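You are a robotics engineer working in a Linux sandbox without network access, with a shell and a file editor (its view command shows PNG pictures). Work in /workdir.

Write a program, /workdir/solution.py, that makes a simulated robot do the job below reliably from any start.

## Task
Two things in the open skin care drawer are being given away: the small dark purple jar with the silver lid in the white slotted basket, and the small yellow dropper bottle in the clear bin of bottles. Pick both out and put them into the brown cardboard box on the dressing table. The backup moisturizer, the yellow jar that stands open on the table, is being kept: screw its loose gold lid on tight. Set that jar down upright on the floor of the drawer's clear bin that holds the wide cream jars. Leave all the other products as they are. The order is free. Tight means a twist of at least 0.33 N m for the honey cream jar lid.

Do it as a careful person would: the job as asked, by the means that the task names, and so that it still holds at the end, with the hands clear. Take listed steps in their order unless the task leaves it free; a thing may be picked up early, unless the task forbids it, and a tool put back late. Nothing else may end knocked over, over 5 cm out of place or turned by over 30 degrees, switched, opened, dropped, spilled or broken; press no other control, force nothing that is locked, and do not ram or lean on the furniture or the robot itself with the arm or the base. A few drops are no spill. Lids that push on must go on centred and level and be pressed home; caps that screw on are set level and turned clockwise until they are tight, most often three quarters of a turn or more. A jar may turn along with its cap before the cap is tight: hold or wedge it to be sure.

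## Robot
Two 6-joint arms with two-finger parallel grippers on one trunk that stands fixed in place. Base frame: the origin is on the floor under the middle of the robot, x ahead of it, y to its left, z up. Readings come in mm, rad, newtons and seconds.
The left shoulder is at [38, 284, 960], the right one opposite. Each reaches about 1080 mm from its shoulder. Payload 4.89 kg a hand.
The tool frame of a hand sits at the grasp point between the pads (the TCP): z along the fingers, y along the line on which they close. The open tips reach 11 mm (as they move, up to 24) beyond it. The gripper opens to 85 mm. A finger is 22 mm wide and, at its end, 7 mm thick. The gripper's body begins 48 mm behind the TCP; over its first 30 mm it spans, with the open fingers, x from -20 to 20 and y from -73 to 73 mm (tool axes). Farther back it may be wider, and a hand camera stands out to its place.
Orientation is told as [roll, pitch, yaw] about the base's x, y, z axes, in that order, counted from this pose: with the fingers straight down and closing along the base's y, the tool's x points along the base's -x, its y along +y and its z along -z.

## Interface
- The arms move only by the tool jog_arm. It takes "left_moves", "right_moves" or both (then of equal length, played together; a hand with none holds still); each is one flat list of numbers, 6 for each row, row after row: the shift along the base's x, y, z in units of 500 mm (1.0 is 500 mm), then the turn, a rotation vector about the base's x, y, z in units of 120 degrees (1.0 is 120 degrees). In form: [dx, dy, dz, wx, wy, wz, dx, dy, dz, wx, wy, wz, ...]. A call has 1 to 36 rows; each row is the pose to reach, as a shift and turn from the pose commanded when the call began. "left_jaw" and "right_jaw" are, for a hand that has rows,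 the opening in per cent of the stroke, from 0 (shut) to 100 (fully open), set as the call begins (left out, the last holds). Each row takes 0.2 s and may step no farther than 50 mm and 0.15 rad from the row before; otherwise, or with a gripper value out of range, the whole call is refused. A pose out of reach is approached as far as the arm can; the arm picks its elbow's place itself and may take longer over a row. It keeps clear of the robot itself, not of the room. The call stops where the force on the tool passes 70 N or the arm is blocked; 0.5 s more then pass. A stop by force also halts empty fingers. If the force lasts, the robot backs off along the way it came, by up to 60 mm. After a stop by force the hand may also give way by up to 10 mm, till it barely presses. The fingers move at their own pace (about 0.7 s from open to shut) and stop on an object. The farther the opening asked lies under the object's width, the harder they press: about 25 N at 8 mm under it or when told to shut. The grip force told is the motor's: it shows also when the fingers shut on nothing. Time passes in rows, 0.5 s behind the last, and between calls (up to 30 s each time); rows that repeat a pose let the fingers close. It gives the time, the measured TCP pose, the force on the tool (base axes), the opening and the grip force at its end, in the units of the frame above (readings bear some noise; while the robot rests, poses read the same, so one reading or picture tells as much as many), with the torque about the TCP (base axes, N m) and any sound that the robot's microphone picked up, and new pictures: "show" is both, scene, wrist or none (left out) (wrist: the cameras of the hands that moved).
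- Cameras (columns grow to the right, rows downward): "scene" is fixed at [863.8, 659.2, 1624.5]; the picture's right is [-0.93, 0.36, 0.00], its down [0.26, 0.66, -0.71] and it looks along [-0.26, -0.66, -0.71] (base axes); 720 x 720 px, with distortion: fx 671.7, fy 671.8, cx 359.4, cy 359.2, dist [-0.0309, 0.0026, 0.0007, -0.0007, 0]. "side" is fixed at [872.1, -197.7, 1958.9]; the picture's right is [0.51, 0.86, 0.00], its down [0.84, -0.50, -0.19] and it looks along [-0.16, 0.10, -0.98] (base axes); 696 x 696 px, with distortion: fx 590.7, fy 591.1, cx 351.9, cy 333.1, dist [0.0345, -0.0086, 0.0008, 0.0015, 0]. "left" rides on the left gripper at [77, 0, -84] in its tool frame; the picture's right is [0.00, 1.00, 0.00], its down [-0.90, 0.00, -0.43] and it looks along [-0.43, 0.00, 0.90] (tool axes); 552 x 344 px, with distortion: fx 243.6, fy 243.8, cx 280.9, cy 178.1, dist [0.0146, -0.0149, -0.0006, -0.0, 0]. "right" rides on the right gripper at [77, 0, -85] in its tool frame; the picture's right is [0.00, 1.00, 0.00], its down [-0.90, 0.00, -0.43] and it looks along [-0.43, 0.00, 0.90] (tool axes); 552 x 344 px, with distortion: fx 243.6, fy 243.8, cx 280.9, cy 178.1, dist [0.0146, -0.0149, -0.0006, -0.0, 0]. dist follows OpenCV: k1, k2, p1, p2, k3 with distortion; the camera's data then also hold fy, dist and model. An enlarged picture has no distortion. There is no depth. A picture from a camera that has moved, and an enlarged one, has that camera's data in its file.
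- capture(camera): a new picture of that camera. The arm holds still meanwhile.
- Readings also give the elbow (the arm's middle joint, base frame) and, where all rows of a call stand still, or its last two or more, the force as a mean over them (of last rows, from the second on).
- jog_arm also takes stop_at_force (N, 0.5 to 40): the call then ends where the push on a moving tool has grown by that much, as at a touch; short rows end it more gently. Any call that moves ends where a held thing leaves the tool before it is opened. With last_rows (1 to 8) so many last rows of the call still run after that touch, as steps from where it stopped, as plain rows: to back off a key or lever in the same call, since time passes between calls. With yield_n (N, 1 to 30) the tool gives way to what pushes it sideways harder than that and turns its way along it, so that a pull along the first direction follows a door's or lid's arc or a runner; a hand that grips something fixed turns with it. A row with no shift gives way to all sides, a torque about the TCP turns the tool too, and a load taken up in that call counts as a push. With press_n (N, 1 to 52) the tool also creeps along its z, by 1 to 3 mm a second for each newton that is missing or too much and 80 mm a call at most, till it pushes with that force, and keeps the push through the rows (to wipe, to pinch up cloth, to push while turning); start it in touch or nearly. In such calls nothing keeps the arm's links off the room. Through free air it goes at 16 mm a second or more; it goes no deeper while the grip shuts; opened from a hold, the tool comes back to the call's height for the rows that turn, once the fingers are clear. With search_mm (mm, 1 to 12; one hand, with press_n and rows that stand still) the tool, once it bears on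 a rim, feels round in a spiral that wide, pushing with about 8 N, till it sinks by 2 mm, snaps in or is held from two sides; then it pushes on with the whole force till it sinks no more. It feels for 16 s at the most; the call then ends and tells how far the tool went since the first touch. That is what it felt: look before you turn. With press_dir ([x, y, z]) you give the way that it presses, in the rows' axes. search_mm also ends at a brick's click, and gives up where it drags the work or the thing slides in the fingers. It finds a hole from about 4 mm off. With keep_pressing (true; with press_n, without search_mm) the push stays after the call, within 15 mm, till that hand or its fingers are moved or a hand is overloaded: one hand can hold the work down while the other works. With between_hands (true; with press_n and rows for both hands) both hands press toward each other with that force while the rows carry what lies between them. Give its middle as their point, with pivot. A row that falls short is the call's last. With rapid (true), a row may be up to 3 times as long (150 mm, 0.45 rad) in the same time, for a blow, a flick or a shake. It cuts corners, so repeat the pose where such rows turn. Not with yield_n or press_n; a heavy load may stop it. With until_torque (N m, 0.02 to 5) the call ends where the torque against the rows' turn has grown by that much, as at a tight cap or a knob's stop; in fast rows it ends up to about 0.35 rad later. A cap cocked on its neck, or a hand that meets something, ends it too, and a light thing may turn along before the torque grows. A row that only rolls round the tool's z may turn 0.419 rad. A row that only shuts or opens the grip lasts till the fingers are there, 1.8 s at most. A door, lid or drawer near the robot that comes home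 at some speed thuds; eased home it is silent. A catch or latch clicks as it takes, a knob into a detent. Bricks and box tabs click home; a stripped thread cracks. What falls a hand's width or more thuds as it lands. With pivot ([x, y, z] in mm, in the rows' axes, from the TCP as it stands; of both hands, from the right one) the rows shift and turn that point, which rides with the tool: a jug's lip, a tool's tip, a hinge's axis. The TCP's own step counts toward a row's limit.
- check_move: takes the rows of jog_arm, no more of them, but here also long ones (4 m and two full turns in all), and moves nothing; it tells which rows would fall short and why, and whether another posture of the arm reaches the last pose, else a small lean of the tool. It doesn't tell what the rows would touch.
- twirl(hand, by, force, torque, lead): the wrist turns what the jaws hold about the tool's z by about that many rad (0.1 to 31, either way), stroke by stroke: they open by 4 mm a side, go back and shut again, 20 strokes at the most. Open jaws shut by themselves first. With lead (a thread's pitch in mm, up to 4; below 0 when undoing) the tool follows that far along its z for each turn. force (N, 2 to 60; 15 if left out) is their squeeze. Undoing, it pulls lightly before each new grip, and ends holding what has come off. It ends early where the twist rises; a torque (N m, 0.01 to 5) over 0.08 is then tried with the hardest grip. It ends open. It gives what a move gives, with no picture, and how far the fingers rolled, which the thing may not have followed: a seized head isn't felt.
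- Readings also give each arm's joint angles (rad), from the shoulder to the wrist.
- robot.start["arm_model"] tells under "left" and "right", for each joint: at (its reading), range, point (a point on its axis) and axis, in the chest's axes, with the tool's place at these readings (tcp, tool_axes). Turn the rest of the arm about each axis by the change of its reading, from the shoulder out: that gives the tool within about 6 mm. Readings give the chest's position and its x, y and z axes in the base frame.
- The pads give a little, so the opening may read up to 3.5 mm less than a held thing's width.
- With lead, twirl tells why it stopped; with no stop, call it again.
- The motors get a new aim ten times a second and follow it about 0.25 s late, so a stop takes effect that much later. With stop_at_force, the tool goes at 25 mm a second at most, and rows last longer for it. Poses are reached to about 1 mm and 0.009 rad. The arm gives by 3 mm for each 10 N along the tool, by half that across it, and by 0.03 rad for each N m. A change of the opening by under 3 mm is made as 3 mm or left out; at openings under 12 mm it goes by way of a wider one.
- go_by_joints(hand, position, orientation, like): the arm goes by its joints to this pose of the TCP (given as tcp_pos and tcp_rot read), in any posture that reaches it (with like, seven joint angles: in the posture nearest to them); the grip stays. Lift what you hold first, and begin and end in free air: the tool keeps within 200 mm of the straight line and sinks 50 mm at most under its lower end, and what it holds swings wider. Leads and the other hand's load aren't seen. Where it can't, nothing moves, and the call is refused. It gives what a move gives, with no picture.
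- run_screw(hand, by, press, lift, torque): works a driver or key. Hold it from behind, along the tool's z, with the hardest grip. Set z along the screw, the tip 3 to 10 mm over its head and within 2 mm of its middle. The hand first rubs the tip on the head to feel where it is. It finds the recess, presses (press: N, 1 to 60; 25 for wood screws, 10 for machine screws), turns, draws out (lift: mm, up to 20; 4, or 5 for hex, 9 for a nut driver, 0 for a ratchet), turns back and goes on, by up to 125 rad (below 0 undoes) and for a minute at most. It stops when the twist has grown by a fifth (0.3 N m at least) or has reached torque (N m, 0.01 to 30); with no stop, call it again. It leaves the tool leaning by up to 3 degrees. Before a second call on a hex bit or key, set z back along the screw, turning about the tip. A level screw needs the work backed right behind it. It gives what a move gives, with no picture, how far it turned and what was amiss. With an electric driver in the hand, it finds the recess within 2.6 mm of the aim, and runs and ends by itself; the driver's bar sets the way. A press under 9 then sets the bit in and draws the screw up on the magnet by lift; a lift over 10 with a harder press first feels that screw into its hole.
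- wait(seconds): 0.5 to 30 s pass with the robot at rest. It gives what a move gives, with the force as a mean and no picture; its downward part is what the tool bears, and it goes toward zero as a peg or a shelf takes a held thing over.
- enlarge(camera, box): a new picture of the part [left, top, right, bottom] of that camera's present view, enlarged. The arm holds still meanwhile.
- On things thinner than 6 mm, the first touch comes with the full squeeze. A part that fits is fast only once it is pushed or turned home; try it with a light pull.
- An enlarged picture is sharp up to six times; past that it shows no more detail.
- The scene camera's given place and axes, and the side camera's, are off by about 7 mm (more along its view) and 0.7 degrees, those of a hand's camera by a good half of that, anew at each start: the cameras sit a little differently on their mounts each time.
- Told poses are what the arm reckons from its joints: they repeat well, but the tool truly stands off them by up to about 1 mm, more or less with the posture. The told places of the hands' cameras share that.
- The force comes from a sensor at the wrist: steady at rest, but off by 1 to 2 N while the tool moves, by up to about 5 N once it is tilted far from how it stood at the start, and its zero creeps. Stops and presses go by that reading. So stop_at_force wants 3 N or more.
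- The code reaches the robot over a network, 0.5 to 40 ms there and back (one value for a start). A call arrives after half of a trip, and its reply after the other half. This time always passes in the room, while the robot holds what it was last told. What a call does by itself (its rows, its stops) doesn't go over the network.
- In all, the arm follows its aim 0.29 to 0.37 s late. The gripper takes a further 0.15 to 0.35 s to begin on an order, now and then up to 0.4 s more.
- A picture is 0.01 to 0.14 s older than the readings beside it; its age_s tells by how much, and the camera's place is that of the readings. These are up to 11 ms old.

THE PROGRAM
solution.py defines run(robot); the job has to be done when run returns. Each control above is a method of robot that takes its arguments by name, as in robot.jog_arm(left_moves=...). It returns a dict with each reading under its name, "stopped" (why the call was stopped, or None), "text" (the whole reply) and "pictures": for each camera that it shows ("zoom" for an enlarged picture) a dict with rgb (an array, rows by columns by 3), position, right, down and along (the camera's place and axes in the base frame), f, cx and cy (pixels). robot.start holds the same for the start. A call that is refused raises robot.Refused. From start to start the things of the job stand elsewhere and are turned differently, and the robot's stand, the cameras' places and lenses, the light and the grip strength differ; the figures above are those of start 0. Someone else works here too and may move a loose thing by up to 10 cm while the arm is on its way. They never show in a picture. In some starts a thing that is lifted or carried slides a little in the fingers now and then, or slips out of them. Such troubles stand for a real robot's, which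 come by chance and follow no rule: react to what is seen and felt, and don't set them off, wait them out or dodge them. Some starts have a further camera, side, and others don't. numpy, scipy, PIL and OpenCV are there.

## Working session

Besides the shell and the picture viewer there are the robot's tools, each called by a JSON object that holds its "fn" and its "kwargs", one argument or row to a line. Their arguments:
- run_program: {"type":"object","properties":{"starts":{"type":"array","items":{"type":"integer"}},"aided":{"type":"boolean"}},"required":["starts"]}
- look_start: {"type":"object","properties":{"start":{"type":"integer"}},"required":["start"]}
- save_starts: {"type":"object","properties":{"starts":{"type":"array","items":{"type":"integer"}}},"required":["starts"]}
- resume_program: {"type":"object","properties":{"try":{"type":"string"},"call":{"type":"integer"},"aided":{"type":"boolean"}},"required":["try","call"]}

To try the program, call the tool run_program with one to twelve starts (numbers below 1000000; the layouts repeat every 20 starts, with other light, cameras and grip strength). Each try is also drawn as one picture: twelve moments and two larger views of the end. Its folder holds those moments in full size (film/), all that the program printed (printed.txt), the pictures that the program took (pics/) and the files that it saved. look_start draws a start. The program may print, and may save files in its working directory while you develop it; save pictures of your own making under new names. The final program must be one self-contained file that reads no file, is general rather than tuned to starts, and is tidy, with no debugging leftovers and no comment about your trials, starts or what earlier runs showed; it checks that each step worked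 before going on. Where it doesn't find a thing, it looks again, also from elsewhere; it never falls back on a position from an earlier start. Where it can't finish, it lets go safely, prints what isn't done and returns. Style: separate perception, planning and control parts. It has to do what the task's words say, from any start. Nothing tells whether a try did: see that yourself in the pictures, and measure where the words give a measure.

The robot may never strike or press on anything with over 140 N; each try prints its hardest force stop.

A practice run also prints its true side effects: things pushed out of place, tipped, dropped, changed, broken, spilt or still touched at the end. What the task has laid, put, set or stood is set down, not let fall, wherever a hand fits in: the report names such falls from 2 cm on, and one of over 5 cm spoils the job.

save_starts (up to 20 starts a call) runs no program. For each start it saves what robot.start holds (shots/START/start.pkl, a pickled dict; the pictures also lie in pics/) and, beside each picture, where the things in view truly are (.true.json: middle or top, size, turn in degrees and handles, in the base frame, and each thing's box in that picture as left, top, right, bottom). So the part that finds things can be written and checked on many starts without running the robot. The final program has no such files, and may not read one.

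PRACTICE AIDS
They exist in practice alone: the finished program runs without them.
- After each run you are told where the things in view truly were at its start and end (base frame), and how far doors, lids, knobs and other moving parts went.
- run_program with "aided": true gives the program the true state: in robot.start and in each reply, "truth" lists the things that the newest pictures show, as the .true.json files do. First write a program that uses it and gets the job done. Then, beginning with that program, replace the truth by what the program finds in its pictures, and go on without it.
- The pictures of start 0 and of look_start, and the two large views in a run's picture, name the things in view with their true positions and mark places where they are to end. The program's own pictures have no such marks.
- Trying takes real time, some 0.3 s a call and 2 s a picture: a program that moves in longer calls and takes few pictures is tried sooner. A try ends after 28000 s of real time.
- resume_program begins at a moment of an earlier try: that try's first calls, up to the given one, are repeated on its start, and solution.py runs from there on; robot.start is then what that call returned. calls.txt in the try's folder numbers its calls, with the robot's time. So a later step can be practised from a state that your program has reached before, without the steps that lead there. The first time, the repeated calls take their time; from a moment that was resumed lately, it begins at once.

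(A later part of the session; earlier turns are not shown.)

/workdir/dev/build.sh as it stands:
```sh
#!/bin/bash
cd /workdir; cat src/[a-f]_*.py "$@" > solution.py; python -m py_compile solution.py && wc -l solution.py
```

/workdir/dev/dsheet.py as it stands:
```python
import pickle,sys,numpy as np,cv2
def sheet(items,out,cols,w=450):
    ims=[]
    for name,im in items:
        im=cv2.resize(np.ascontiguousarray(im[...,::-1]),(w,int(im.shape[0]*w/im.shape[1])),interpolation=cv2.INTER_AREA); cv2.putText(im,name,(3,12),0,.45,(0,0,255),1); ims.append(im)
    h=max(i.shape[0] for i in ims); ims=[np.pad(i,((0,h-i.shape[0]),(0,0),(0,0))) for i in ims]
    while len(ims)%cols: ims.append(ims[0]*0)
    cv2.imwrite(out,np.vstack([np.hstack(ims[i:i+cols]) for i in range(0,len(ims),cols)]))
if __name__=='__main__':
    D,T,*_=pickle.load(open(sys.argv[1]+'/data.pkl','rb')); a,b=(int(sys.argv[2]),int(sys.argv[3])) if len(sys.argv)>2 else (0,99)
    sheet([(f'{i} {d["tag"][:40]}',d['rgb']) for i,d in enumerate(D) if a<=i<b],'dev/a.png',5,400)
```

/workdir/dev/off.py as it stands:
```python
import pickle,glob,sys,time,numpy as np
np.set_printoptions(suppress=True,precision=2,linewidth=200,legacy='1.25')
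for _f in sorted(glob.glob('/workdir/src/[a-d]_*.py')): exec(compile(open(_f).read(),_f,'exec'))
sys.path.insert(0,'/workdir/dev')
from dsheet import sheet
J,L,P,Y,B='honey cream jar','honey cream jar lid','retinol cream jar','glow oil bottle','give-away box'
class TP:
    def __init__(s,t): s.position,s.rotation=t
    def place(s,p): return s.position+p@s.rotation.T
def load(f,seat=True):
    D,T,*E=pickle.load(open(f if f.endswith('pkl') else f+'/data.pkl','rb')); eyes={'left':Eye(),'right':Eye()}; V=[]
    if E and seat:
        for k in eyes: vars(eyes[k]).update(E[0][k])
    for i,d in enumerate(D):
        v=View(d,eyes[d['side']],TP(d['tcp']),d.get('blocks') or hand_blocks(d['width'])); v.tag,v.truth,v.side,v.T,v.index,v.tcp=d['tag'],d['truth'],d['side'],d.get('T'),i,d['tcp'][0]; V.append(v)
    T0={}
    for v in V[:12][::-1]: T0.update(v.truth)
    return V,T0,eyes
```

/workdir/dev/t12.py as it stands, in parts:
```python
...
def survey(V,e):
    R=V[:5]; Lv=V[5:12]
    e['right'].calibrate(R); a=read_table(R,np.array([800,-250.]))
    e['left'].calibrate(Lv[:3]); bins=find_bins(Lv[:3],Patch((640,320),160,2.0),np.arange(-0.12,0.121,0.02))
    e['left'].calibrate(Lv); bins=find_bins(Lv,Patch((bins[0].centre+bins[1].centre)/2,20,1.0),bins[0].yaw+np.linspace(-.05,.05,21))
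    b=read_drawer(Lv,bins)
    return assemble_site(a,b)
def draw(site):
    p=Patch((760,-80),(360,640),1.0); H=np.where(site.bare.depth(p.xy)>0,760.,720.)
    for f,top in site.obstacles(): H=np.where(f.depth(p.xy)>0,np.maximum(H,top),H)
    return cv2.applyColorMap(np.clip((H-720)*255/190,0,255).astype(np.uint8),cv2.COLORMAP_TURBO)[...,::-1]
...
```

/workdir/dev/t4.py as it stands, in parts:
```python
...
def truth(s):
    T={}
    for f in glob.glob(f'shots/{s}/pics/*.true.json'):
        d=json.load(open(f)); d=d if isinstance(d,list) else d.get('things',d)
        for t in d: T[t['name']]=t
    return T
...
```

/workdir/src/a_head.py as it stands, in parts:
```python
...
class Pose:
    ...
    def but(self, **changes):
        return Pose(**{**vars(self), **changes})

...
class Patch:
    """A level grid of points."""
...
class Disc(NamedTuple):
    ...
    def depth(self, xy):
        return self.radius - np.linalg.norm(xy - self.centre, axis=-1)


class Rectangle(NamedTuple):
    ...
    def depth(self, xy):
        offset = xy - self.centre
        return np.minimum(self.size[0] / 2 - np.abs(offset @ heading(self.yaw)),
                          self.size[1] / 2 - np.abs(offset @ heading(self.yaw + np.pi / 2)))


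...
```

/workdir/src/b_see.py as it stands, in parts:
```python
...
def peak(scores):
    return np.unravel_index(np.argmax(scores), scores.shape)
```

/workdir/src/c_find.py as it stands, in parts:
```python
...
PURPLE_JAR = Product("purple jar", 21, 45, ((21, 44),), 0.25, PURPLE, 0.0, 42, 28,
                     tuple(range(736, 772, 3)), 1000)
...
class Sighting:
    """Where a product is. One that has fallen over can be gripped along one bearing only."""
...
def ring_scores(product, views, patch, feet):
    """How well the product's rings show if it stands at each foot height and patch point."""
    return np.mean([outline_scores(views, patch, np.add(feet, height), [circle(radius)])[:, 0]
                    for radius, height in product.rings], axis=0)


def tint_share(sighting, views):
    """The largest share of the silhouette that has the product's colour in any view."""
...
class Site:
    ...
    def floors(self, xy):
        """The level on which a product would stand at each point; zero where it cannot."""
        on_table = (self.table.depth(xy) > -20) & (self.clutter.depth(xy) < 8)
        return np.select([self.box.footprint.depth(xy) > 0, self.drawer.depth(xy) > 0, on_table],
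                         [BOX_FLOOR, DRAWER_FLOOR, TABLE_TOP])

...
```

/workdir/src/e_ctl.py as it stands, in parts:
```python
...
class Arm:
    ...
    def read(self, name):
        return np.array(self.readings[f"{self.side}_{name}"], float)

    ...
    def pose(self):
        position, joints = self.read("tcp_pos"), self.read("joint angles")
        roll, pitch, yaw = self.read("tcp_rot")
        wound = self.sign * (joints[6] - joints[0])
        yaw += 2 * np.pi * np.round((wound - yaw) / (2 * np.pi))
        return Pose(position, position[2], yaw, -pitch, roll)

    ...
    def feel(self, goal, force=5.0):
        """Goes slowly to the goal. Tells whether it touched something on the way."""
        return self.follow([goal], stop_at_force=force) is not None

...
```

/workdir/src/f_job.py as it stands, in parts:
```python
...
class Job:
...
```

{"fn": "run_program", "kwargs": {
  "starts": [0,9,33,34,21,22,24,25],
  "aided": true
}}

```text
start 0: the program ran to its end; ended at 425 s after 154 calls; force stops 0; side effects: none; picture: runs/020_start0/film.png
truly, at the start (base frame, mm): retinol cream jar middle [757.0, 129.0, 779.0], turned 0.0 degrees; give-away box middle [865.0, -458.0, 805.0], turned 97.0 degrees; glow oil bottle middle [817.0, 288.0, 757.0], turned -90.0 degrees; honey cream jar middle [925.0, -64.0, 780.0], turned -29.0 degrees; cream bin top [618.0, 285.0, 734.0], turned -90.0 degrees; neck cream jar lid middle [577.0, 210.0, 790.0], turned -90.0 degrees; rose lotion bottle cap middle [669.0, 196.0, 807.0], turned -90.0 degrees; neck cream jar middle [577.0, 210.0, 764.0], turned -90.0 degrees; vitamin serum bottle cap middle [721.0, 233.0, 802.0], turned -90.0 degrees; renewing serum bottle dropper middle [722.0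, 198.0, 786.0], turned -90.0 degrees; cream spatula middle [650.0, 306.0, 780.0], turned -62.0 degrees; lip care stick middle [587.0, 141.0, 750.0], turned -96.0 degrees; plumping cream jar lid middle [650.0, 306.0, 771.0], turned -90.0 degrees; lip shine stick middle [596.0, 157.0, 750.0], turned 92.0 degrees; lip shine stick cap middle [569.0, 156.0, 745.0], turned 92.0 degrees; rose lotion bottle middle [669.0, 196.0, 768.0], turned -90.0 degrees
truly, at the end (base frame, mm): retinol cream jar middle [863.0, -457.0, 785.0], turned -7.0 degrees; give-away box middle [865.0, -458.0, 805.0], turned 96.0 degrees; glow oil bottle middle [846.0, -390.0, 787.0], turned -10.0 degrees; honey cream jar middle [587.0, 321.0, 753.0], turned 157.0 degrees; cream bin top [618.0, 285.0, 734.0], turned -90.0 degrees; honey cream jar lid middle [587.0, 321.0, 771.0], turned -116.0 degrees; barrier cream jar lid middle [646.0, 365.0, 776.0], turned -90.0 degrees; cream spatula middle [650.0, 306.0, 780.0], turned -62.0 degrees; plumping cream jar lid middle [650.0, 306.0, 771.0], turned -90.0 degrees; neck cream jar lid middle [577.0, 210.0, 790.0], turned -90.0 degrees; barrier cream jar middle [646.0, 365.0, 757.0], turned -90.0 degrees; plumping cream jar middle [650.0, 306.0, 755.0], turned -90.0 degrees; cream bin middle [618.0, 285.0, 757.0], turned -90.0 degrees; neck cream jar middle [577.0, 210.0, 764.0], turned -90.0 degrees; rose lotion bottle cap middle [669.0, 196.0, 807.0], turned -90.0 degrees; vitamin serum bottle cap middle [721.0, 233.0, 802.0], turned -90.0 degrees
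truly, parts that move: skin care drawer slides from 0 (shut) to 445 (open) mm: 444.9 at the start, 444.9 to 444.9 on the way, 444.9 at the end
The job is done.

start 9: the program ran to its end; ended at 462 s after 175 calls; force stops 0; side effects: none; picture: runs/020_start9/film.png
truly, at the start (base frame, mm): retinol cream jar middle [757.0, 179.0, 779.0], turned 0.0 degrees; give-away box middle [836.0, -410.0, 805.0], turned -39.0 degrees; glow oil bottle middle [817.0, 338.0, 757.0], turned -90.0 degrees; honey cream jar middle [851.0, 56.0, 780.0], turned 147.0 degrees; cream bin top [618.0, 335.0, 734.0], turned -90.0 degrees; rose lotion bottle cap middle [669.0, 246.0, 807.0], turned -90.0 degrees; neck cream jar lid middle [577.0, 260.0, 790.0], turned -90.0 degrees; vitamin serum bottle cap middle [721.0, 283.0, 802.0], turned -90.0 degrees; renewing serum bottle dropper middle [722.0, 247.0, 786.0], turned -90.0 degrees; essence bottle cap middle [765.0, 251.0, 809.0], turned -90.0 degrees; cream spatula middle [650.0, 356.0, 780.0], turned -62.0 degrees; day lotion bottle cap middle [781.0, 342.0, 813.0], turned -90.0 degrees; peptide serum bottle dropper middle [768.0, 295.0, 783.0], turned -90.0 degrees; plumping cream jar lid middle [650.0, 356.0, 771.0], turned -90.0 degrees; neck cream jar middle [577.0, 260.0, 764.0], turned -90.0 degrees; rose lotion bottle middle [669.0, 246.0, 768.0], turned -90.0 degrees
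truly, at the end (base frame, mm): retinol cream jar middle [814.0, -239.0, 781.0], turned -23.0 degrees; give-away box middle [836.0, -410.0, 805.0], turned -39.0 degrees; glow oil bottle middle [827.0, -402.0, 787.0], turned -82.0 degrees; honey cream jar middle [587.0, 374.0, 753.0], turned 40.0 degrees; cream bin top [618.0, 335.0, 734.0], turned -90.0 degrees; honey cream jar lid middle [587.0, 374.0, 771.0], turned -43.0 degrees; neck cream jar lid middle [577.0, 260.0, 790.0], turned -90.0 degrees; barrier cream jar lid middle [646.0, 415.0, 776.0], turned -90.0 degrees; cream spatula middle [650.0, 356.0, 780.0], turned -62.0 degrees; plumping cream jar lid middle [650.0, 356.0, 771.0], turned -90.0 degrees; barrier cream jar middle [646.0, 415.0, 757.0], turned -90.0 degrees; rose lotion bottle cap middle [669.0, 246.0, 807.0], turned -90.0 degrees; neck cream jar middle [577.0, 260.0, 764.0], turned -90.0 degrees; plumping cream jar middle [650.0, 356.0, 755.0], turned -90.0 degrees; cream bin middle [618.0, 335.0, 757.0], turned -90.0 degrees; vitamin serum bottle cap middle [721.0, 283.0, 802.0], turned -90.0 degrees
truly, parts that move: skin care drawer slides from 0 (shut) to 445 (open) mm: 444.8 at the start, 444.8 to 444.8 on the way, 444.8 at the end
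@ 90 pic 25 Trouble: the closed jar slipped out of the fingers.
@ 145 pic 46 Trouble: the purple jar cannot be made out from close by.
Not done: putting the purple jar into the box.

start 33: the program ran to its end; ended at 610 s after 229 calls; force stops 0; side effects: none; picture: runs/020_start33/film.png
truly, at the start (base frame, mm): retinol cream jar middle [757.0, 179.0, 779.0], turned 0.0 degrees; give-away box middle [848.0, -548.0, 805.0], turned -50.0 degrees; glow oil bottle middle [817.0, 338.0, 757.0], turned -90.0 degrees; honey cream jar middle [783.0, 18.0, 780.0], turned 159.0 degrees; cream bin top [618.0, 335.0, 734.0], turned -90.0 degrees; neck cream jar lid middle [577.0, 260.0, 790.0], turned -90.0 degrees; rose lotion bottle cap middle [669.0, 246.0, 807.0], turned -90.0 degrees; neck cream jar middle [577.0, 260.0, 764.0], turned -90.0 degrees; cream spatula middle [650.0, 356.0, 780.0], turned -62.0 degrees; vitamin serum bottle cap middle [721.0, 283.0, 802.0], turned -90.0 degrees; renewing serum bottle dropper middle [722.0, 247.0, 786.0], turned -90.0 degrees; lip care stick middle [587.0, 191.0, 750.0], turned -96.0 degrees; lip shine stick cap middle [569.0, 206.0, 745.0], turned 92.0 degrees; plumping cream jar lid middle [650.0, 356.0, 771.0], turned -90.0 degrees; lip shine stick middle [596.0, 207.0, 750.0], turned 92.0 degrees; lip butter tube cap middle [563.0, 180.0, 743.0], turned 90.0 degrees
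truly, at the end (base frame, mm): retinol cream jar middle [842.0, -546.0, 785.0], turned 33.0 degrees; give-away box middle [848.0, -548.0, 805.0], turned -50.0 degrees; glow oil bottle middle [896.0, -593.0, 787.0], turned -153.0 degrees; honey cream jar middle [588.0, 372.0, 753.0], turned -19.0 degrees; cream bin top [618.0, 335.0, 734.0], turned -90.0 degrees; honey cream jar lid middle [588.0, 372.0, 771.0], turned -111.0 degrees; neck cream jar lid middle [577.0, 260.0, 790.0], turned -90.0 degrees; barrier cream jar lid middle [646.0, 415.0, 776.0], turned -90.0 degrees; cream spatula middle [650.0, 356.0, 780.0], turned -62.0 degrees; plumping cream jar lid middle [650.0, 356.0, 771.0], turned -90.0 degrees; barrier cream jar middle [646.0, 415.0, 757.0], turned -90.0 degrees; rose lotion bottle cap middle [669.0, 246.0, 807.0], turned -90.0 degrees; neck cream jar middle [577.0, 260.0, 764.0], turned -90.0 degrees; plumping cream jar middle [650.0, 356.0, 755.0], turned -90.0 degrees; cream bin middle [618.0, 335.0, 757.0], turned -90.0 degrees; vitamin serum bottle cap middle [721.0, 283.0, 802.0], turned -90.0 degrees
truly, parts that move: skin care drawer slides from 0 (shut) to 445 (open) mm: 445 at the start, 445 to 445 on the way, 445 at the end
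@ 37 pic 15 Trouble: the open jar slipped out of the fingers.
@ 135 pic 44 Trouble: the purple jar slipped out of the fingers.
The job is done.

start 34: the program ran to its end; ended at 476 s after 167 calls; force stops 0; side effects: none; picture: runs/020_start34/film.png
truly, at the start (base frame, mm): retinol cream jar middle [707.0, 179.0, 779.0], turned 0.0 degrees; give-away box middle [774.0, -466.0, 805.0], turned 115.0 degrees; glow oil bottle middle [767.0, 338.0, 757.0], turned -90.0 degrees; honey cream jar middle [888.0, -19.0, 780.0], turned -150.0 degrees; cream bin top [568.0, 335.0, 734.0], turned -90.0 degrees; rose lotion bottle cap middle [619.0, 246.0, 807.0], turned -90.0 degrees; neck cream jar lid middle [527.0, 260.0, 790.0], turned -90.0 degrees; renewing serum bottle dropper middle [672.0, 248.0, 786.0], turned -90.0 degrees; vitamin serum bottle cap middle [671.0, 283.0, 802.0], turned -90.0 degrees; neck cream jar middle [527.0, 260.0, 764.0], turned -90.0 degrees; lip scrub jar lid middle [642.0, 197.0, 775.0], turned 111.0 degrees; lip care stick middle [537.0, 191.0, 750.0], turned -96.0 degrees; lip shine stick middle [546.0, 207.0, 750.0], turned 92.0 degrees; long lip serum pen middle [559.0, 166.0, 753.0], turned -93.0 degrees; rose lotion bottle middle [619.0, 246.0, 768.0], turned -90.0 degrees; essence bottle cap middle [715.0, 251.0, 809.0], turned -90.0 degrees
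truly, at the end (base frame, mm): retinol cream jar middle [766.0, -443.0, 785.0], turned -1.0 degrees; give-away box middle [774.0, -466.0, 805.0], turned 115.0 degrees; glow oil bottle middle [796.0, -515.0, 787.0], turned -171.0 degrees; honey cream jar middle [537.0, 376.0, 753.0], turned 34.0 degrees; cream bin top [568.0, 335.0, 734.0], turned -90.0 degrees; honey cream jar lid middle [537.0, 376.0, 771.0], turned -120.0 degrees; barrier cream jar lid middle [596.0, 415.0, 776.0], turned -90.0 degrees; cream spatula middle [601.0, 356.0, 780.0], turned -62.0 degrees; neck cream jar lid middle [527.0, 260.0, 790.0], turned -90.0 degrees; plumping cream jar lid middle [601.0, 356.0, 771.0], turned -90.0 degrees; barrier cream jar middle [596.0, 415.0, 757.0], turned -90.0 degrees; rose lotion bottle cap middle [620.0, 246.0, 807.0], turned -90.0 degrees; plumping cream jar middle [601.0, 356.0, 755.0], turned -90.0 degrees; vitamin serum bottle cap middle [671.0, 283.0, 802.0], turned -90.0 degrees; cream bin middle [568.0, 335.0, 757.0], turned -90.0 degrees; neck cream jar middle [527.0, 260.0, 764.0], turned -90.0 degrees
truly, parts that move: skin care drawer slides from 0 (shut) to 445 (open) mm: 444.6 at the start, 444.6 to 444.6 on the way, 444.6 at the end
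@ 90 pic 25 Trouble: the closed jar does not come to stand.
The job is done.

start 21: the program ran to its end; ended at 423 s after 153 calls; force stops 0; side effects: none; picture: runs/020_start21/film.png
truly, at the start (base frame, mm): retinol cream jar middle [707.0, 229.0, 779.0], turned 0.0 degrees; give-away box middle [802.0, -458.0, 805.0], turned 120.0 degrees; glow oil bottle middle [767.0, 388.0, 757.0], turned -90.0 degrees; honey cream jar middle [811.0, 96.0, 780.0], turned -59.0 degrees; cream bin top [568.0, 385.0, 734.0], turned -90.0 degrees; rose lotion bottle cap middle [619.0, 296.0, 807.0], turned -90.0 degrees; renewing serum bottle dropper middle [672.0, 297.0, 786.0], turned -90.0 degrees; vitamin serum bottle cap middle [671.0, 333.0, 802.0], turned -90.0 degrees; essence bottle cap middle [715.0, 301.0, 809.0], turned -90.0 degrees; neck cream jar lid middle [527.0, 310.0, 790.0], turned -90.0 degrees; day lotion bottle cap middle [731.0, 392.0, 813.0], turned -90.0 degrees; peptide serum bottle dropper middle [718.0, 345.0, 783.0], turned -90.0 degrees; retinol cream jar lid middle [707.0, 229.0, 794.0], turned 0.0 degrees; lip scrub jar lid middle [642.0, 247.0, 775.0], turned 111.0 degrees; rose lotion bottle middle [619.0, 296.0, 768.0], turned -90.0 degrees; cream spatula middle [600.0, 406.0, 780.0], turned -62.0 degrees
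truly, at the end (base frame, mm): retinol cream jar middle [795.0, -441.0, 785.0], turned 5.0 degrees; give-away box middle [802.0, -458.0, 805.0], turned 120.0 degrees; glow oil bottle middle [829.0, -505.0, 787.0], turned 161.0 degrees; honey cream jar middle [536.0, 421.0, 753.0], turned 117.0 degrees; cream bin top [568.0, 385.0, 734.0], turned -90.0 degrees; neck cream jar lid middle [527.0, 310.0, 790.0], turned -90.0 degrees; honey cream jar lid middle [536.0, 421.0, 771.0], turned -126.0 degrees; cream spatula middle [600.0, 406.0, 780.0], turned -62.0 degrees; rose lotion bottle cap middle [619.0, 296.0, 807.0], turned -90.0 degrees; barrier cream jar lid middle [596.0, 465.0, 776.0], turned -90.0 degrees; plumping cream jar lid middle [600.0, 406.0, 771.0], turned -90.0 degrees; vitamin serum bottle cap middle [671.0, 333.0, 802.0], turned -90.0 degrees; neck cream jar middle [527.0, 310.0, 764.0], turned -90.0 degrees; barrier cream jar middle [596.0, 465.0, 757.0], turned -90.0 degrees; plumping cream jar middle [600.0, 406.0, 755.0], turned -90.0 degrees; cream bin middle [568.0, 385.0, 757.0], turned -90.0 degrees
truly, parts that move: skin care drawer slides from 0 (shut) to 445 (open) mm: 445 at the start, 445 to 445 on the way, 445 at the end
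The job is done.

start 22: the program ran to its end; ended at 405 s after 143 calls; force stops 0; side effects: none; picture: runs/020_start22/film.png
truly, at the start (base frame, mm): retinol cream jar middle [657.0, 129.0, 779.0], turned 0.0 degrees; give-away box middle [712.0, -501.0, 805.0], turned 108.0 degrees; glow oil bottle middle [717.0, 288.0, 757.0], turned -90.0 degrees; honey cream jar middle [669.0, -162.0, 780.0], turned 115.0 degrees; cream bin top [518.0, 285.0, 734.0], turned -90.0 degrees; rose lotion bottle cap middle [569.0, 196.0, 807.0], turned -90.0 degrees; renewing serum bottle dropper middle [622.0, 197.0, 786.0], turned -90.0 degrees; vitamin serum bottle cap middle [621.0, 233.0, 802.0], turned -90.0 degrees; neck cream jar lid middle [477.0, 210.0, 790.0], turned -90.0 degrees; essence bottle cap middle [665.0, 201.0, 809.0], turned -90.0 degrees; retinol cream jar lid middle [657.0, 129.0, 794.0], turned 0.0 degrees; lip scrub jar lid middle [592.0, 147.0, 775.0], turned 111.0 degrees; peptide serum bottle dropper middle [668.0, 245.0, 783.0], turned -90.0 degrees; rose lotion bottle middle [569.0, 196.0, 768.0], turned -90.0 degrees; day lotion bottle cap middle [681.0, 292.0, 813.0], turned -90.0 degrees; lip scrub jar middle [596.0, 145.0, 763.0], turned 111.0 degrees
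truly, at the end (base frame, mm): retinol cream jar middle [715.0, -500.0, 785.0], turned -34.0 degrees; give-away box middle [712.0, -501.0, 805.0], turned 108.0 degrees; glow oil bottle middle [681.0, -436.0, 787.0], turned -26.0 degrees; honey cream jar middle [488.0, 321.0, 753.0], turned -59.0 degrees; cream bin top [518.0, 285.0, 734.0], turned -90.0 degrees; barrier cream jar lid middle [546.0, 365.0, 776.0], turned -90.0 degrees; honey cream jar lid middle [488.0, 321.0, 771.0], turned -111.0 degrees; glow oil bottle dropper middle [681.0, -436.0, 805.0], turned -26.0 degrees; cream spatula middle [550.0, 306.0, 780.0], turned -62.0 degrees; plumping cream jar lid middle [550.0, 306.0, 771.0], turned -90.0 degrees; barrier cream jar middle [546.0, 365.0, 757.0], turned -90.0 degrees; face mist bottle cap middle [695.0, 376.0, 801.0], turned -50.0 degrees; day lotion bottle cap middle [681.0, 292.0, 813.0], turned -90.0 degrees; plumping cream jar middle [550.0, 306.0, 755.0], turned -90.0 degrees; neck cream jar lid middle [477.0, 210.0, 790.0], turned -90.0 degrees; vitamin serum bottle cap middle [621.0, 233.0, 802.0], turned -90.0 degrees
truly, parts that move: skin care drawer slides from 0 (shut) to 445 (open) mm: 445 at the start, 445 to 445 on the way, 445 at the end
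The job is done.

start 24: the program ran to its end; ended at 505 s after 185 calls; force stops 0; side effects: none; picture: runs/020_start24/film.png
truly, at the start (base frame, mm): retinol cream jar middle [707.0, 229.0, 779.0], turned 0.0 degrees; give-away box middle [787.0, -427.0, 805.0], turned -119.0 degrees; glow oil bottle middle [767.0, 388.0, 757.0], turned -90.0 degrees; honey cream jar middle [854.0, 68.0, 780.0], turned 100.0 degrees; cream bin top [568.0, 385.0, 734.0], turned -90.0 degrees; rose lotion bottle cap middle [619.0, 296.0, 807.0], turned -90.0 degrees; renewing serum bottle dropper middle [672.0, 297.0, 786.0], turned -90.0 degrees; vitamin serum bottle cap middle [671.0, 333.0, 802.0], turned -90.0 degrees; neck cream jar lid middle [527.0, 310.0, 790.0], turned -90.0 degrees; essence bottle cap middle [715.0, 301.0, 809.0], turned -90.0 degrees; day lotion bottle cap middle [731.0, 392.0, 813.0], turned -90.0 degrees; retinol cream jar lid middle [707.0, 229.0, 794.0], turned 0.0 degrees; peptide serum bottle dropper middle [718.0, 345.0, 783.0], turned -90.0 degrees; lip scrub jar lid middle [642.0, 247.0, 775.0], turned 111.0 degrees; rose lotion bottle middle [619.0, 296.0, 768.0], turned -90.0 degrees; cream spatula middle [600.0, 406.0, 780.0], turned -62.0 degrees
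truly, at the end (base frame, mm): retinol cream jar middle [850.0, -137.0, 781.0], turned 91.0 degrees; give-away box middle [787.0, -427.0, 805.0], turned -119.0 degrees; glow oil bottle middle [789.0, -424.0, 787.0], turned -106.0 degrees; honey cream jar middle [539.0, 421.0, 753.0], turned -86.0 degrees; cream bin top [569.0, 385.0, 734.0], turned -90.0 degrees; neck cream jar lid middle [528.0, 310.0, 790.0], turned -90.0 degrees; honey cream jar lid middle [539.0, 421.0, 771.0], turned -119.0 degrees; cream spatula middle [603.0, 406.0, 780.0], turned -62.0 degrees; rose lotion bottle cap middle [620.0, 296.0, 807.0], turned -90.0 degrees; barrier cream jar lid middle [597.0, 465.0, 776.0], turned -90.0 degrees; plumping cream jar lid middle [603.0, 406.0, 771.0], turned -90.0 degrees; vitamin serum bottle cap middle [672.0, 333.0, 802.0], turned -90.0 degrees; neck cream jar middle [528.0, 310.0, 764.0], turned -90.0 degrees; barrier cream jar middle [597.0, 465.0, 757.0], turned -90.0 degrees; plumping cream jar middle [603.0, 406.0, 755.0], turned -90.0 degrees; cream bin middle [569.0, 385.0, 757.0], turned -90.0 degrees
truly, parts that move: skin care drawer slides from 0 (shut) to 445 (open) mm: 444 at the start, 444 to 444 on the way, 444 at the end
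@ 33 pic 15 Trouble: the open jar is no longer where it was.
@ 100 pic 30 Trouble: the closed jar does not come to stand.
@ 154 pic 49 Trouble: the purple jar cannot be made out from close by.
Not done: putting the purple jar into the box.

start 25: the program ran to its end; ended at 426 s after 160 calls; force stops 0; side effects: none; picture: runs/020_start25/film.png
truly, at the start (base frame, mm): retinol cream jar middle [657.0, 229.0, 779.0], turned 0.0 degrees; give-away box middle [767.0, -434.0, 805.0], turned -73.0 degrees; glow oil bottle middle [717.0, 388.0, 757.0], turned -90.0 degrees; honey cream jar middle [670.0, 71.0, 780.0], turned 45.0 degrees; cream bin top [518.0, 385.0, 734.0], turned -90.0 degrees; rose lotion bottle cap middle [569.0, 296.0, 807.0], turned -90.0 degrees; renewing serum bottle dropper middle [622.0, 298.0, 786.0], turned -90.0 degrees; vitamin serum bottle cap middle [621.0, 333.0, 802.0], turned -90.0 degrees; essence bottle cap middle [665.0, 301.0, 809.0], turned -90.0 degrees; neck cream jar lid middle [477.0, 310.0, 790.0], turned -90.0 degrees; day lotion bottle cap middle [681.0, 392.0, 813.0], turned -90.0 degrees; peptide serum bottle dropper middle [668.0, 345.0, 783.0], turned -90.0 degrees; retinol cream jar lid middle [657.0, 229.0, 794.0], turned 0.0 degrees; lip scrub jar lid middle [592.0, 247.0, 775.0], turned 111.0 degrees; rose lotion bottle middle [569.0, 296.0, 768.0], turned -90.0 degrees; cream spatula middle [550.0, 406.0, 780.0], turned -62.0 degrees
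truly, at the end (base frame, mm): retinol cream jar middle [658.0, 229.0, 779.0], turned 0.0 degrees; give-away box middle [767.0, -434.0, 805.0], turned -73.0 degrees; glow oil bottle middle [767.0, -437.0, 787.0], turned -90.0 degrees; honey cream jar middle [486.0, 421.0, 753.0], turned -125.0 degrees; cream bin top [518.0, 385.0, 734.0], turned -90.0 degrees; rose lotion bottle cap middle [569.0, 296.0, 807.0], turned -90.0 degrees; cream spatula middle [550.0, 406.0, 780.0], turned -62.0 degrees; neck cream jar lid middle [477.0, 310.0, 790.0], turned -90.0 degrees; honey cream jar lid middle [486.0, 421.0, 771.0], turned -100.0 degrees; barrier cream jar lid middle [546.0, 465.0, 776.0], turned -90.0 degrees; plumping cream jar lid middle [550.0, 406.0, 771.0], turned -90.0 degrees; vitamin serum bottle cap middle [621.0, 333.0, 802.0], turned -90.0 degrees; day lotion bottle cap middle [681.0, 392.0, 813.0], turned -90.0 degrees; renewing serum bottle dropper middle [622.0, 298.0, 786.0], turned -90.0 degrees; barrier cream jar middle [546.0, 465.0, 757.0], turned -90.0 degrees; plumping cream jar middle [550.0, 406.0, 755.0], turned -90.0 degrees
truly, parts that move: skin care drawer slides from 0 (shut) to 445 (open) mm: 444.8 at the start, 444.8 to 444.8 on the way, 444.8 at the end
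@ 130 pic 44 Trouble: the purple jar cannot be made out from close by.
Not done: putting the purple jar into the box.
```

```bash
cd /workdir && for s in 9 24 25; do echo == $s; grep -n "purple" runs/020_start$s/log.txt | cut -c1-170| sed 's/ \+/ /g' | tail -14; done; for s in 34 24; do echo == $s; grep -B7 -A3 "TROUBLE the closed jar does" runs/020_start$s/log.txt | cut -c1-190| sed 's/ \+/ /g'; grep "plan_setting" runs/020_start$s/log.txt | sed -n '2,4p'; done
```

```text
== 9
37: find_standing 1.0s purple jar pics [5, 6, 7, 8, 9, 10, 11] [757.5 180.4] foot 758 across None err [0.5 1.4] dz 0 tilt 0
144: find_fallen 0.0s purple jar None
145: find_standing 0.3s purple jar pics [30, 31] [758. 179.9] foot 760 across None err [0. 0.9] dz 2 tilt 0
161: find_fallen 0.0s purple jar None
162: find_standing 0.1s purple jar None
176: find_fallen 0.0s purple jar pics [35, 36, 37, 38, 39] [1029.96 -70.71] foot 760.0 across 2.311483149665295 err [203.96 -59.71] dz 0 tilt 0
182: find_fallen 0.0s purple jar None
183: find_standing 0.1s purple jar pics [40, 41] [1010.96 -162.71] foot 771 across None err [ 184.96 -151.71] dz 11 tilt 0
188: find_fallen 0.0s purple jar pics [42, 43] [1032.51 -69.44] foot 760.0 across 2.5829160143992684 err [206.51 -58.44] dz 0 tilt 0
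193: find_fallen 0.0s purple jar None
194: find_standing 0.1s purple jar pics [44, 45] [1020.51 -173.44] foot 759 across None err [ 194.51 -162.44] dz -1 tilt 0
195:TROUBLE the purple jar cannot be made out from close by
== 24
37: find_standing 0.9s purple jar pics [5, 6, 7, 8, 9, 10, 11] [707.1 229.5] foot 759 across None err [0.1 0.5] dz 1 tilt 0
162: find_fallen 0.0s purple jar None
163: find_standing 0.3s purple jar pics [35, 36] [708.6 229. ] foot 760 across None err [0.6 0. ] dz 2 tilt 0
179: find_fallen 0.0s purple jar None
180: find_standing 0.1s purple jar None
194: find_fallen 0.0s purple jar pics [40, 41, 42, 43, 44] [979.39 -21.19] foot 760.0 across 2.2735540787456503 err [159.39 -0.19] dz 0 tilt 0
200: find_fallen 0.0s purple jar None
201: find_standing 0.1s purple jar pics [45, 46] [ 973.89 -122.69] foot 769 across None err [ 153.89 -101.69] dz 9 tilt 0
207: find_fallen 0.0s purple jar None
208: find_standing 0.1s purple jar None
209:TROUBLE the purple jar cannot be made out from close by
== 25
128: find_standing 0.3s purple jar pics [27, 28] [710.5 239.4] foot 733.0 across None err [52.5 10.4] dz -25 tilt 0
133: find_fallen 0.0s purple jar None
134: find_standing 0.3s purple jar pics [29, 30] [655.5 228.9] foot 755 across None err [-2.5 -0.1] dz -3 tilt 0
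139: find_fallen 0.0s purple jar None
140: find_standing 0.3s purple jar pics [31, 32] [710.5 239.4] foot 733.0 across None err [52.5 10.4] dz -25 tilt 0
155: find_fallen 0.0s purple jar None
156: find_standing 2.5s purple jar pics [33, 34, 35, 36, 37] [657.5 232.9] foot 753 across None err [-0.5 3.9] dz -5 tilt 0
162: find_fallen 0.0s purple jar None
163: find_standing 0.3s purple jar pics [38, 39] [710.5 239.4] foot 733.0 across None err [52.5 10.4] dz -25 tilt 0
168: find_fallen 0.0s purple jar None
169: find_standing 0.3s purple jar pics [40, 41] [655.5 228.9] foot 754 across None err [-2.5 -0.1] dz -4 tilt 0
174: find_fallen 0.0s purple jar None
175: find_standing 0.3s purple jar pics [42, 43] [710.5 239.4] foot 733.0 across None err [52.5 10.4] dz -25 tilt 0
176:TROUBLE the purple jar cannot be made out from close by
== 34
85 243.9 left 17 {} [729.4 -1.1 834.8] [-0.39 0. 0. ] miss 0.4 w 85.2 g 0.0 F [ 1. -0.3 -0.1] T [0.03 0.13 0.01]
86 PIC 24 pick/pick/carry/deliver
 still_there 0.0s closed jar True score 0.49
87 245.9 left 1 {'stop_at_force': 6.0} [729.4 -1.1 800.7] [-0.39 0. 0. ] miss 0.5 w 85.2 g 0.1 F [ 1.2 -0.6 0.2] T [0.09 0.16 0.01]
88 248.0 left 1 {'left_jaw': 62.35} [729.3 -1.3 800.8] [-0.39 0. 0. ] miss 0.2 w 61.6 g 20.1 F [ 1. -0.4 0.4] T [0.1 0.11 0.01]
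89 255.3 left 33 {} [537.2 375. 891.8] [ 3.05 -0. -0.01] miss 0.5 w 61.6 g 19.4 F [ 1. -0.1 -2.1] T [0.02 0.15 0.02]
90 259.0 left 6 {'stop_at_force': 5.0} [537.3 375.1 822.9] [ 3.05 -0. -0.01] miss 56.6 w 61.6 g 18.8 F [ 0.5 -0.3 -1.5] T [0.06 0.09 0. ] stopped in row 4 (left hand): the force on the to
TROUBLE the closed jar does not come to stand
91 266.7 left 35 {} [729.4 -1.5 820.9] [-0.39 0.01 0. ] miss 0.6 w 61.6 g 19.0 F [-0.4 -0.4 -1.9] T [ 0.06 -0.06 0. ]
92 268.1 left 2 {'stop_at_force': 5.0} [729.2 -1.3 807.2] [-0.39 0.01 0. ] miss 16.9 w 61.6 g 19.3 F [ 1.1 -0.3 -1.1] T [0.01 0.17 0.02] stopped in row 2 (left hand): the force on the to
93 269.4 left 1 {'left_jaw': 100.0} [729.2 -1.3 807.3] [-0.39 0.01 0. ] miss 0.1 w 85.2 g 0.0 F [ 1. -0.1 0.4] T [0.02 0.14 0.01]
    plan_setting 3.0s [537.1  375.1  773.33] yaw 3.05
    plan_setting 2.9s [537.1  375.1  773.33] yaw 3.05
    plan_setting 0.0s [808.1  -39.9  810.02] yaw 1.55
== 24
95 250.9 left 17 {} [725.9 46.2 835.4] [-0.34 -0.01 -0. ] miss 0.5 w 84.8 g 0.1 F [-0.3 -0.8 -0.3] T [ 0.11 -0.01 -0.01]
96 PIC 29 pick/pick/carry/deliver
 still_there 0.0s closed jar True score 0.47
97 253.0 left 2 {'stop_at_force': 6.0} [725.6 45.8 800.4] [-0.34 0. 0.01] miss 0.1 w 84.8 g 0.0 F [ 0. -0.2 0.1] T [0.07 0.02 0.02]
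98 255.1 left 1 {'left_jaw': 62.35} [725.7 45.8 800.5] [-0.33 0. 0.01] miss 0.1 w 61.5 g 22.3 F [-1.1 -0.5 0.5] T [ 0.11 -0.06 0.02]
99 262.4 left 33 {} [537.6 420.7 891.8] [ 3.04 0. -0.01] miss 0.8 w 61.5 g 21.8 F [ 0.5 -0.6 -2. ] T [ 0.1 0.11 -0.01]
100 266.0 left 6 {'stop_at_force': 5.0} [537.9 420.9 824.2] [ 3.05 -0. -0. ] miss 57.9 w 61.5 g 21.8 F [ 0.2 -0.5 -2.3] T [ 0.11 0.1 -0.01] stopped in row 4 (left hand): the force on th
TROUBLE the closed jar does not come to stand
101 273.7 left 35 {} [725.5 46.4 820.6] [-0.33 -0. 0. ] miss 0.6 w 61.5 g 21.9 F [ 0.2 0.1 -2.2] T [0. 0.04 0. ]
102 275.2 left 2 {'stop_at_force': 5.0} [726.3 46.2 807.7] [-0.33 -0. 0. ] miss 17.4 w 61.5 g 21.4 F [ 0.1 -0.3 -2.4] T [0.05 0.03 0. ] stopped in row 2 (left hand): the force on the t
103 276.4 left 1 {'left_jaw': 100.0} [725.4 46.2 807.9] [-0.33 -0. 0. ] miss 0.9 w 85.2 g 0.0 F [ 0.1 -0.4 -0.8] T [0.07 0.05 0. ]
    plan_setting 0.0s [726.04  46.01 792.33] yaw 1.79
    plan_setting 3.0s [538.1  421.   773.33] yaw 3.05
    plan_setting 2.8s [538.1  421.   773.33] yaw 3.05
```

```bash
cd /workdir && python - <<'E'
exec(open('dev/off.py').read())
it=[]
for s,ii in ((34,(24,25,26)),(24,(29,30,31))):
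    V,T,e=load(f'runs/020_start{s}')
    for i in ii:
        v=V[i]; print(s,i,v.tag[:20],v.tcp,[(k[-3:],v.truth[k]['centre'],v.truth[k].get('tilt'),v.truth[k]['yaw']) for k in (J,L) if k in v.truth])
for s,ii in ((9,(33,34,36,40,41)),(24,(38,39,45)),(25,(27,28,29,30))):
    V,T,e=load(f'runs/020_start{s}')
    for i in ii:
        v=V[i]; it.append((f'{s}:{i}',v.rgb)); t=v.truth.get(P)
        if t and i in (33,38,27,29):
            c=np.array(t['centre'][:2]); z=t['foot_top_z'][0]; vs=V[i:i+2]; S=ring_scores(PURPLE_JAR,vs,Patch(c,4,.5),z+np.arange(-8,9))
            print(s,i,t,'score %.2f'%S.max(),peak(S),'tint',tint_share(Sighting(PURPLE_JAR,c,z),vs))
sheet(it,'dev/a.png',4,500)
E
sed -n '150,162p' runs/020_start9/log.txt | cut -c1-150
```

```text
34 24 pick/pick/carry/deli [729.4  -1.1 834.8] [('jar', [730.0, -2.0, 780.0], 0, -161.0), ('lid', [730.0, -2.0, 797.0], 0, 45.0)]
34 25 locate/deliver/keep_ [747.   40.5 935.8] [('jar', [729.0, 10.0, 780.0], 0, -166.0), ('lid', [729.0, 10.0, 797.0], 0, 41.0)]
34 26 locate/deliver/keep_ [711.4 -43.5 936.1] [('jar', [729.0, 10.0, 780.0], 0, -166.0), ('lid', [729.0, 10.0, 797.0], 0, 41.0)]
24 29 pick/pick/carry/deli [725.9  46.2 835.4] [('jar', [726.0, 46.0, 780.0], 0, 82.0), ('lid', [726.0, 46.0, 797.0], 0, 49.0)]
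24 30 locate/deliver/keep_ [740.2  88.3 936.5] [('jar', [723.0, 59.0, 780.0], 0, 77.0), ('lid', [723.0, 59.0, 797.0], 0, 44.0)]
24 31 locate/deliver/keep_ [710.9   3.6 935.2] [('jar', [723.0, 59.0, 780.0], 0, 77.0), ('lid', [723.0, 59.0, 797.0], 0, 44.0)]
9 33 {'name': 'retinol cream jar', 'centre': [826.0, -11.0, 781.0], 'size': [41.0, 40.0, 42.0], 'yaw': 5.0, 'tilt': 0, 'foot_top_z': [760.0, 801.0]} score 0.46 (7, 7, 9) tint 0.006517690875232775
24 38 {'name': 'retinol cream jar', 'centre': [820.0, -21.0, 781.0], 'size': [41.0, 40.0, 42.0], 'yaw': 1.0, 'tilt': 0, 'foot_top_z': [760.0, 801.0]} score 0.47 (7, 10, 10) tint 0.02459791863765374
25 27 {'name': 'retinol cream jar', 'centre': [658.0, 229.0, 779.0], 'size': [41.0, 40.0, 42.0], 'yaw': 0.0, 'tilt': 0, 'foot_top_z': [758.0, 800.0]} score 0.62 (10, 6, 9) tint 0.00047393364928909954
25 29 {'name': 'retinol cream jar', 'centre': [658.0, 229.0, 779.0], 'size': [41.0, 40.0, 42.0], 'yaw': 0.0, 'tilt': 0, 'foot_top_z': [758.0, 800.0]} score 0.59 (5, 3, 8) tint 0.0
112   PIC 32 pick/pick/carry/deliver
113 299.3 left 2 {'stop_at_force': 6.0} [757.8 180.1 810.2] [ 1.51  0.   -0.  ] miss 0.3 w 71.0 g 0.0 F [-0.5 -0.2  0.1] T [ 0.01 -0.06  0.01]
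114 301.5 left 1 {'left_jaw': 38.82} [757.7 180.2 810.2] [ 1.51  0.   -0.  ] miss 0.1 w 41.9 g 24.7 F [-0.7 -0.2  0.5] T [ 0.01 -0.09  0.02]
115 305.9 left 19 {} [825.8 -10.  829.5] [ 1.59 -0.   -0.01] miss 0.6 w 41.9 g 23.9 F [-0.9  0.  -0.2] T [-0.01 -0.12 -0.03]
116 307.6 left 2 {'stop_at_force': 5.0} [826.3 -10.3 811.8] [ 1.59 -0.   -0.  ] miss 8.8 w 41.9 g 24.3 F [-0.7 -0.6  1.9] T [ 0.09 -0.12 -0.01] stoppe
117 308.9 left 1 {'left_jaw': 60.0} [826.3 -10.3 811.7] [ 1.59  0.   -0.  ] miss 0.1 w 50.9 g 0.0 F [-0.5 -0.6  1. ] T [ 0.09 -0.06  0.  ]
118 314.1 left 23 {} [ 489.9  420.  1099.9] [ 0. -0.  0.] miss 0.2 w 50.9 g 0.1 F [ 0.  -1.   0.3] T [ 0.15  0.   -0.02]
119 318.8 right 20 {} [841.1 -52.5 936.4] [-1.23  0.   -0.  ] miss 0.4 w 85.1 g 0.0 F [-0.4  0.1 -0.4] T [-0.04 -0.08  0.02]
120   PIC 33 locate/deliver/give_away
121 325.2 right 29 {} [810.2  31.4 935.9] [ 1.9 -0.   0. ] miss 0.5 w 85.1 g 0.0 F [-0.5 -0.2  0.5] T [ 0.03 -0.12  0.01]
122   PIC 34 locate/deliver/give_away
    find_fallen 0.0s purple jar None
    find_standing 0.1s purple jar None
```

View /workdir/dev/a.png

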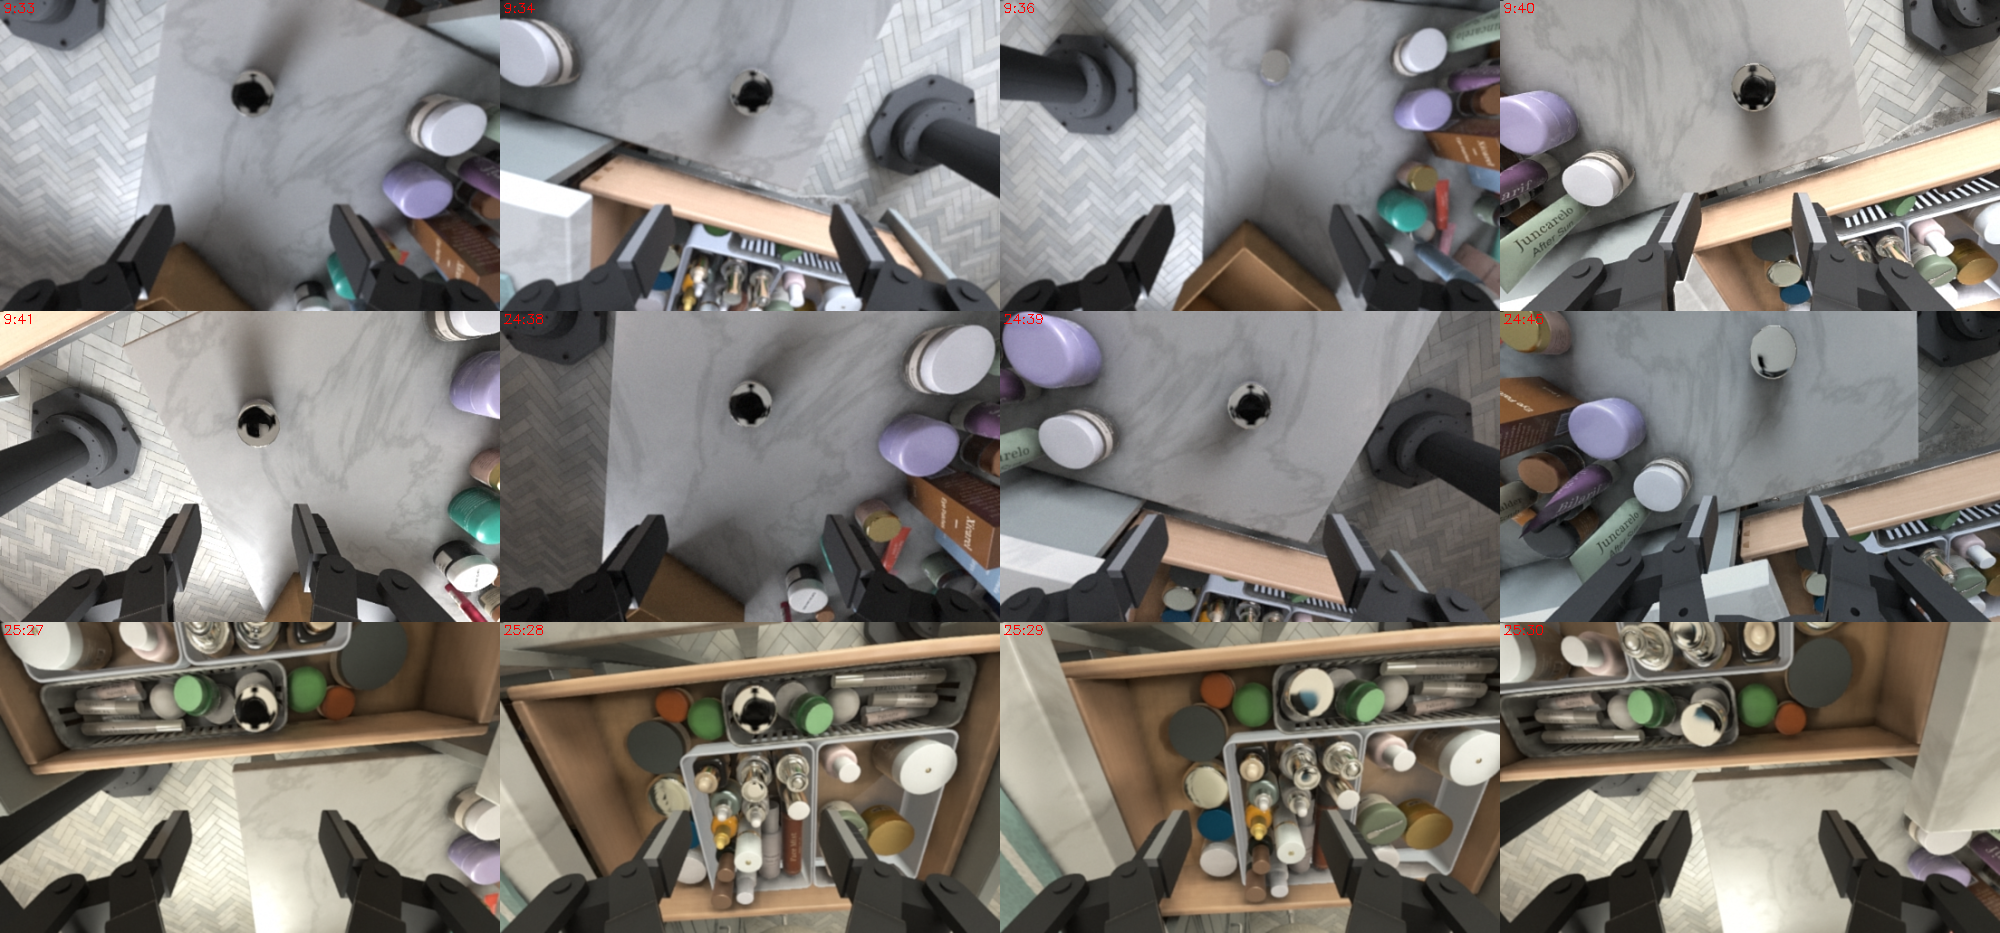

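```bash
cd /workdir && cat > dev/exp.py <<'E'
def dev_run(robot):
    job = Job(robot); arm = job.left
    def say(s):
        r = robot.capture(camera='left'); tr = {t['name']: t for t in r['truth']}
        print(s, arm.pose.position, [(k[-9:], tr[k]['centre'], tr[k]['tilt'], tr[k]['foot_top_z']) for k in ('honey cream jar', 'honey cream jar lid', 'plumping cream jar lid') if k in tr])
    say('hover'); arm.feel(arm.pose.but(z=835)); say('835'); arm.feel(arm.pose.but(z=770)); say('touch')
E
dev/build.sh dev/tail.py dev/exp.py
cat > dev/t16.py <<'E'
exec(open('/workdir/dev/t12.py').read().split("if __name__")[0])
it=[]
for s,i in ((9,33),(24,38)):
    V,T,e=load(f'runs/020_start{s}'); site=survey(V,e); c=np.array(V[i].truth[P]['centre'][:2]); p=Patch(c,130,2.0)
    print(site.floors(c),site.clutter.depth(c),site.bare.depth(c)); it.append((str(s),draw(site)))
    for st in (2.0,1.5,1.0):
        S=ring_scores(PURPLE_JAR,V[i:i+2],Patch(c+[.7,.7],10,st),[757,760,763]); print(st,S.max(axis=(1,2)))
sheet(it,'dev/a.png',2,1000)
E
python dev/t16.py
```

```text
1465 solution.py
760.0 -166.37307474468338 104.0
2.0 [0.3  0.29 0.29]
1.5 [0.34 0.33 0.31]
1.0 [0.4  0.4  0.37]
760.0 -149.09057649630307 144.0
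2.0 [0.29 0.28 0.28]
1.5 [0.37 0.36 0.33]
1.0 [0.42 0.43 0.41]
```

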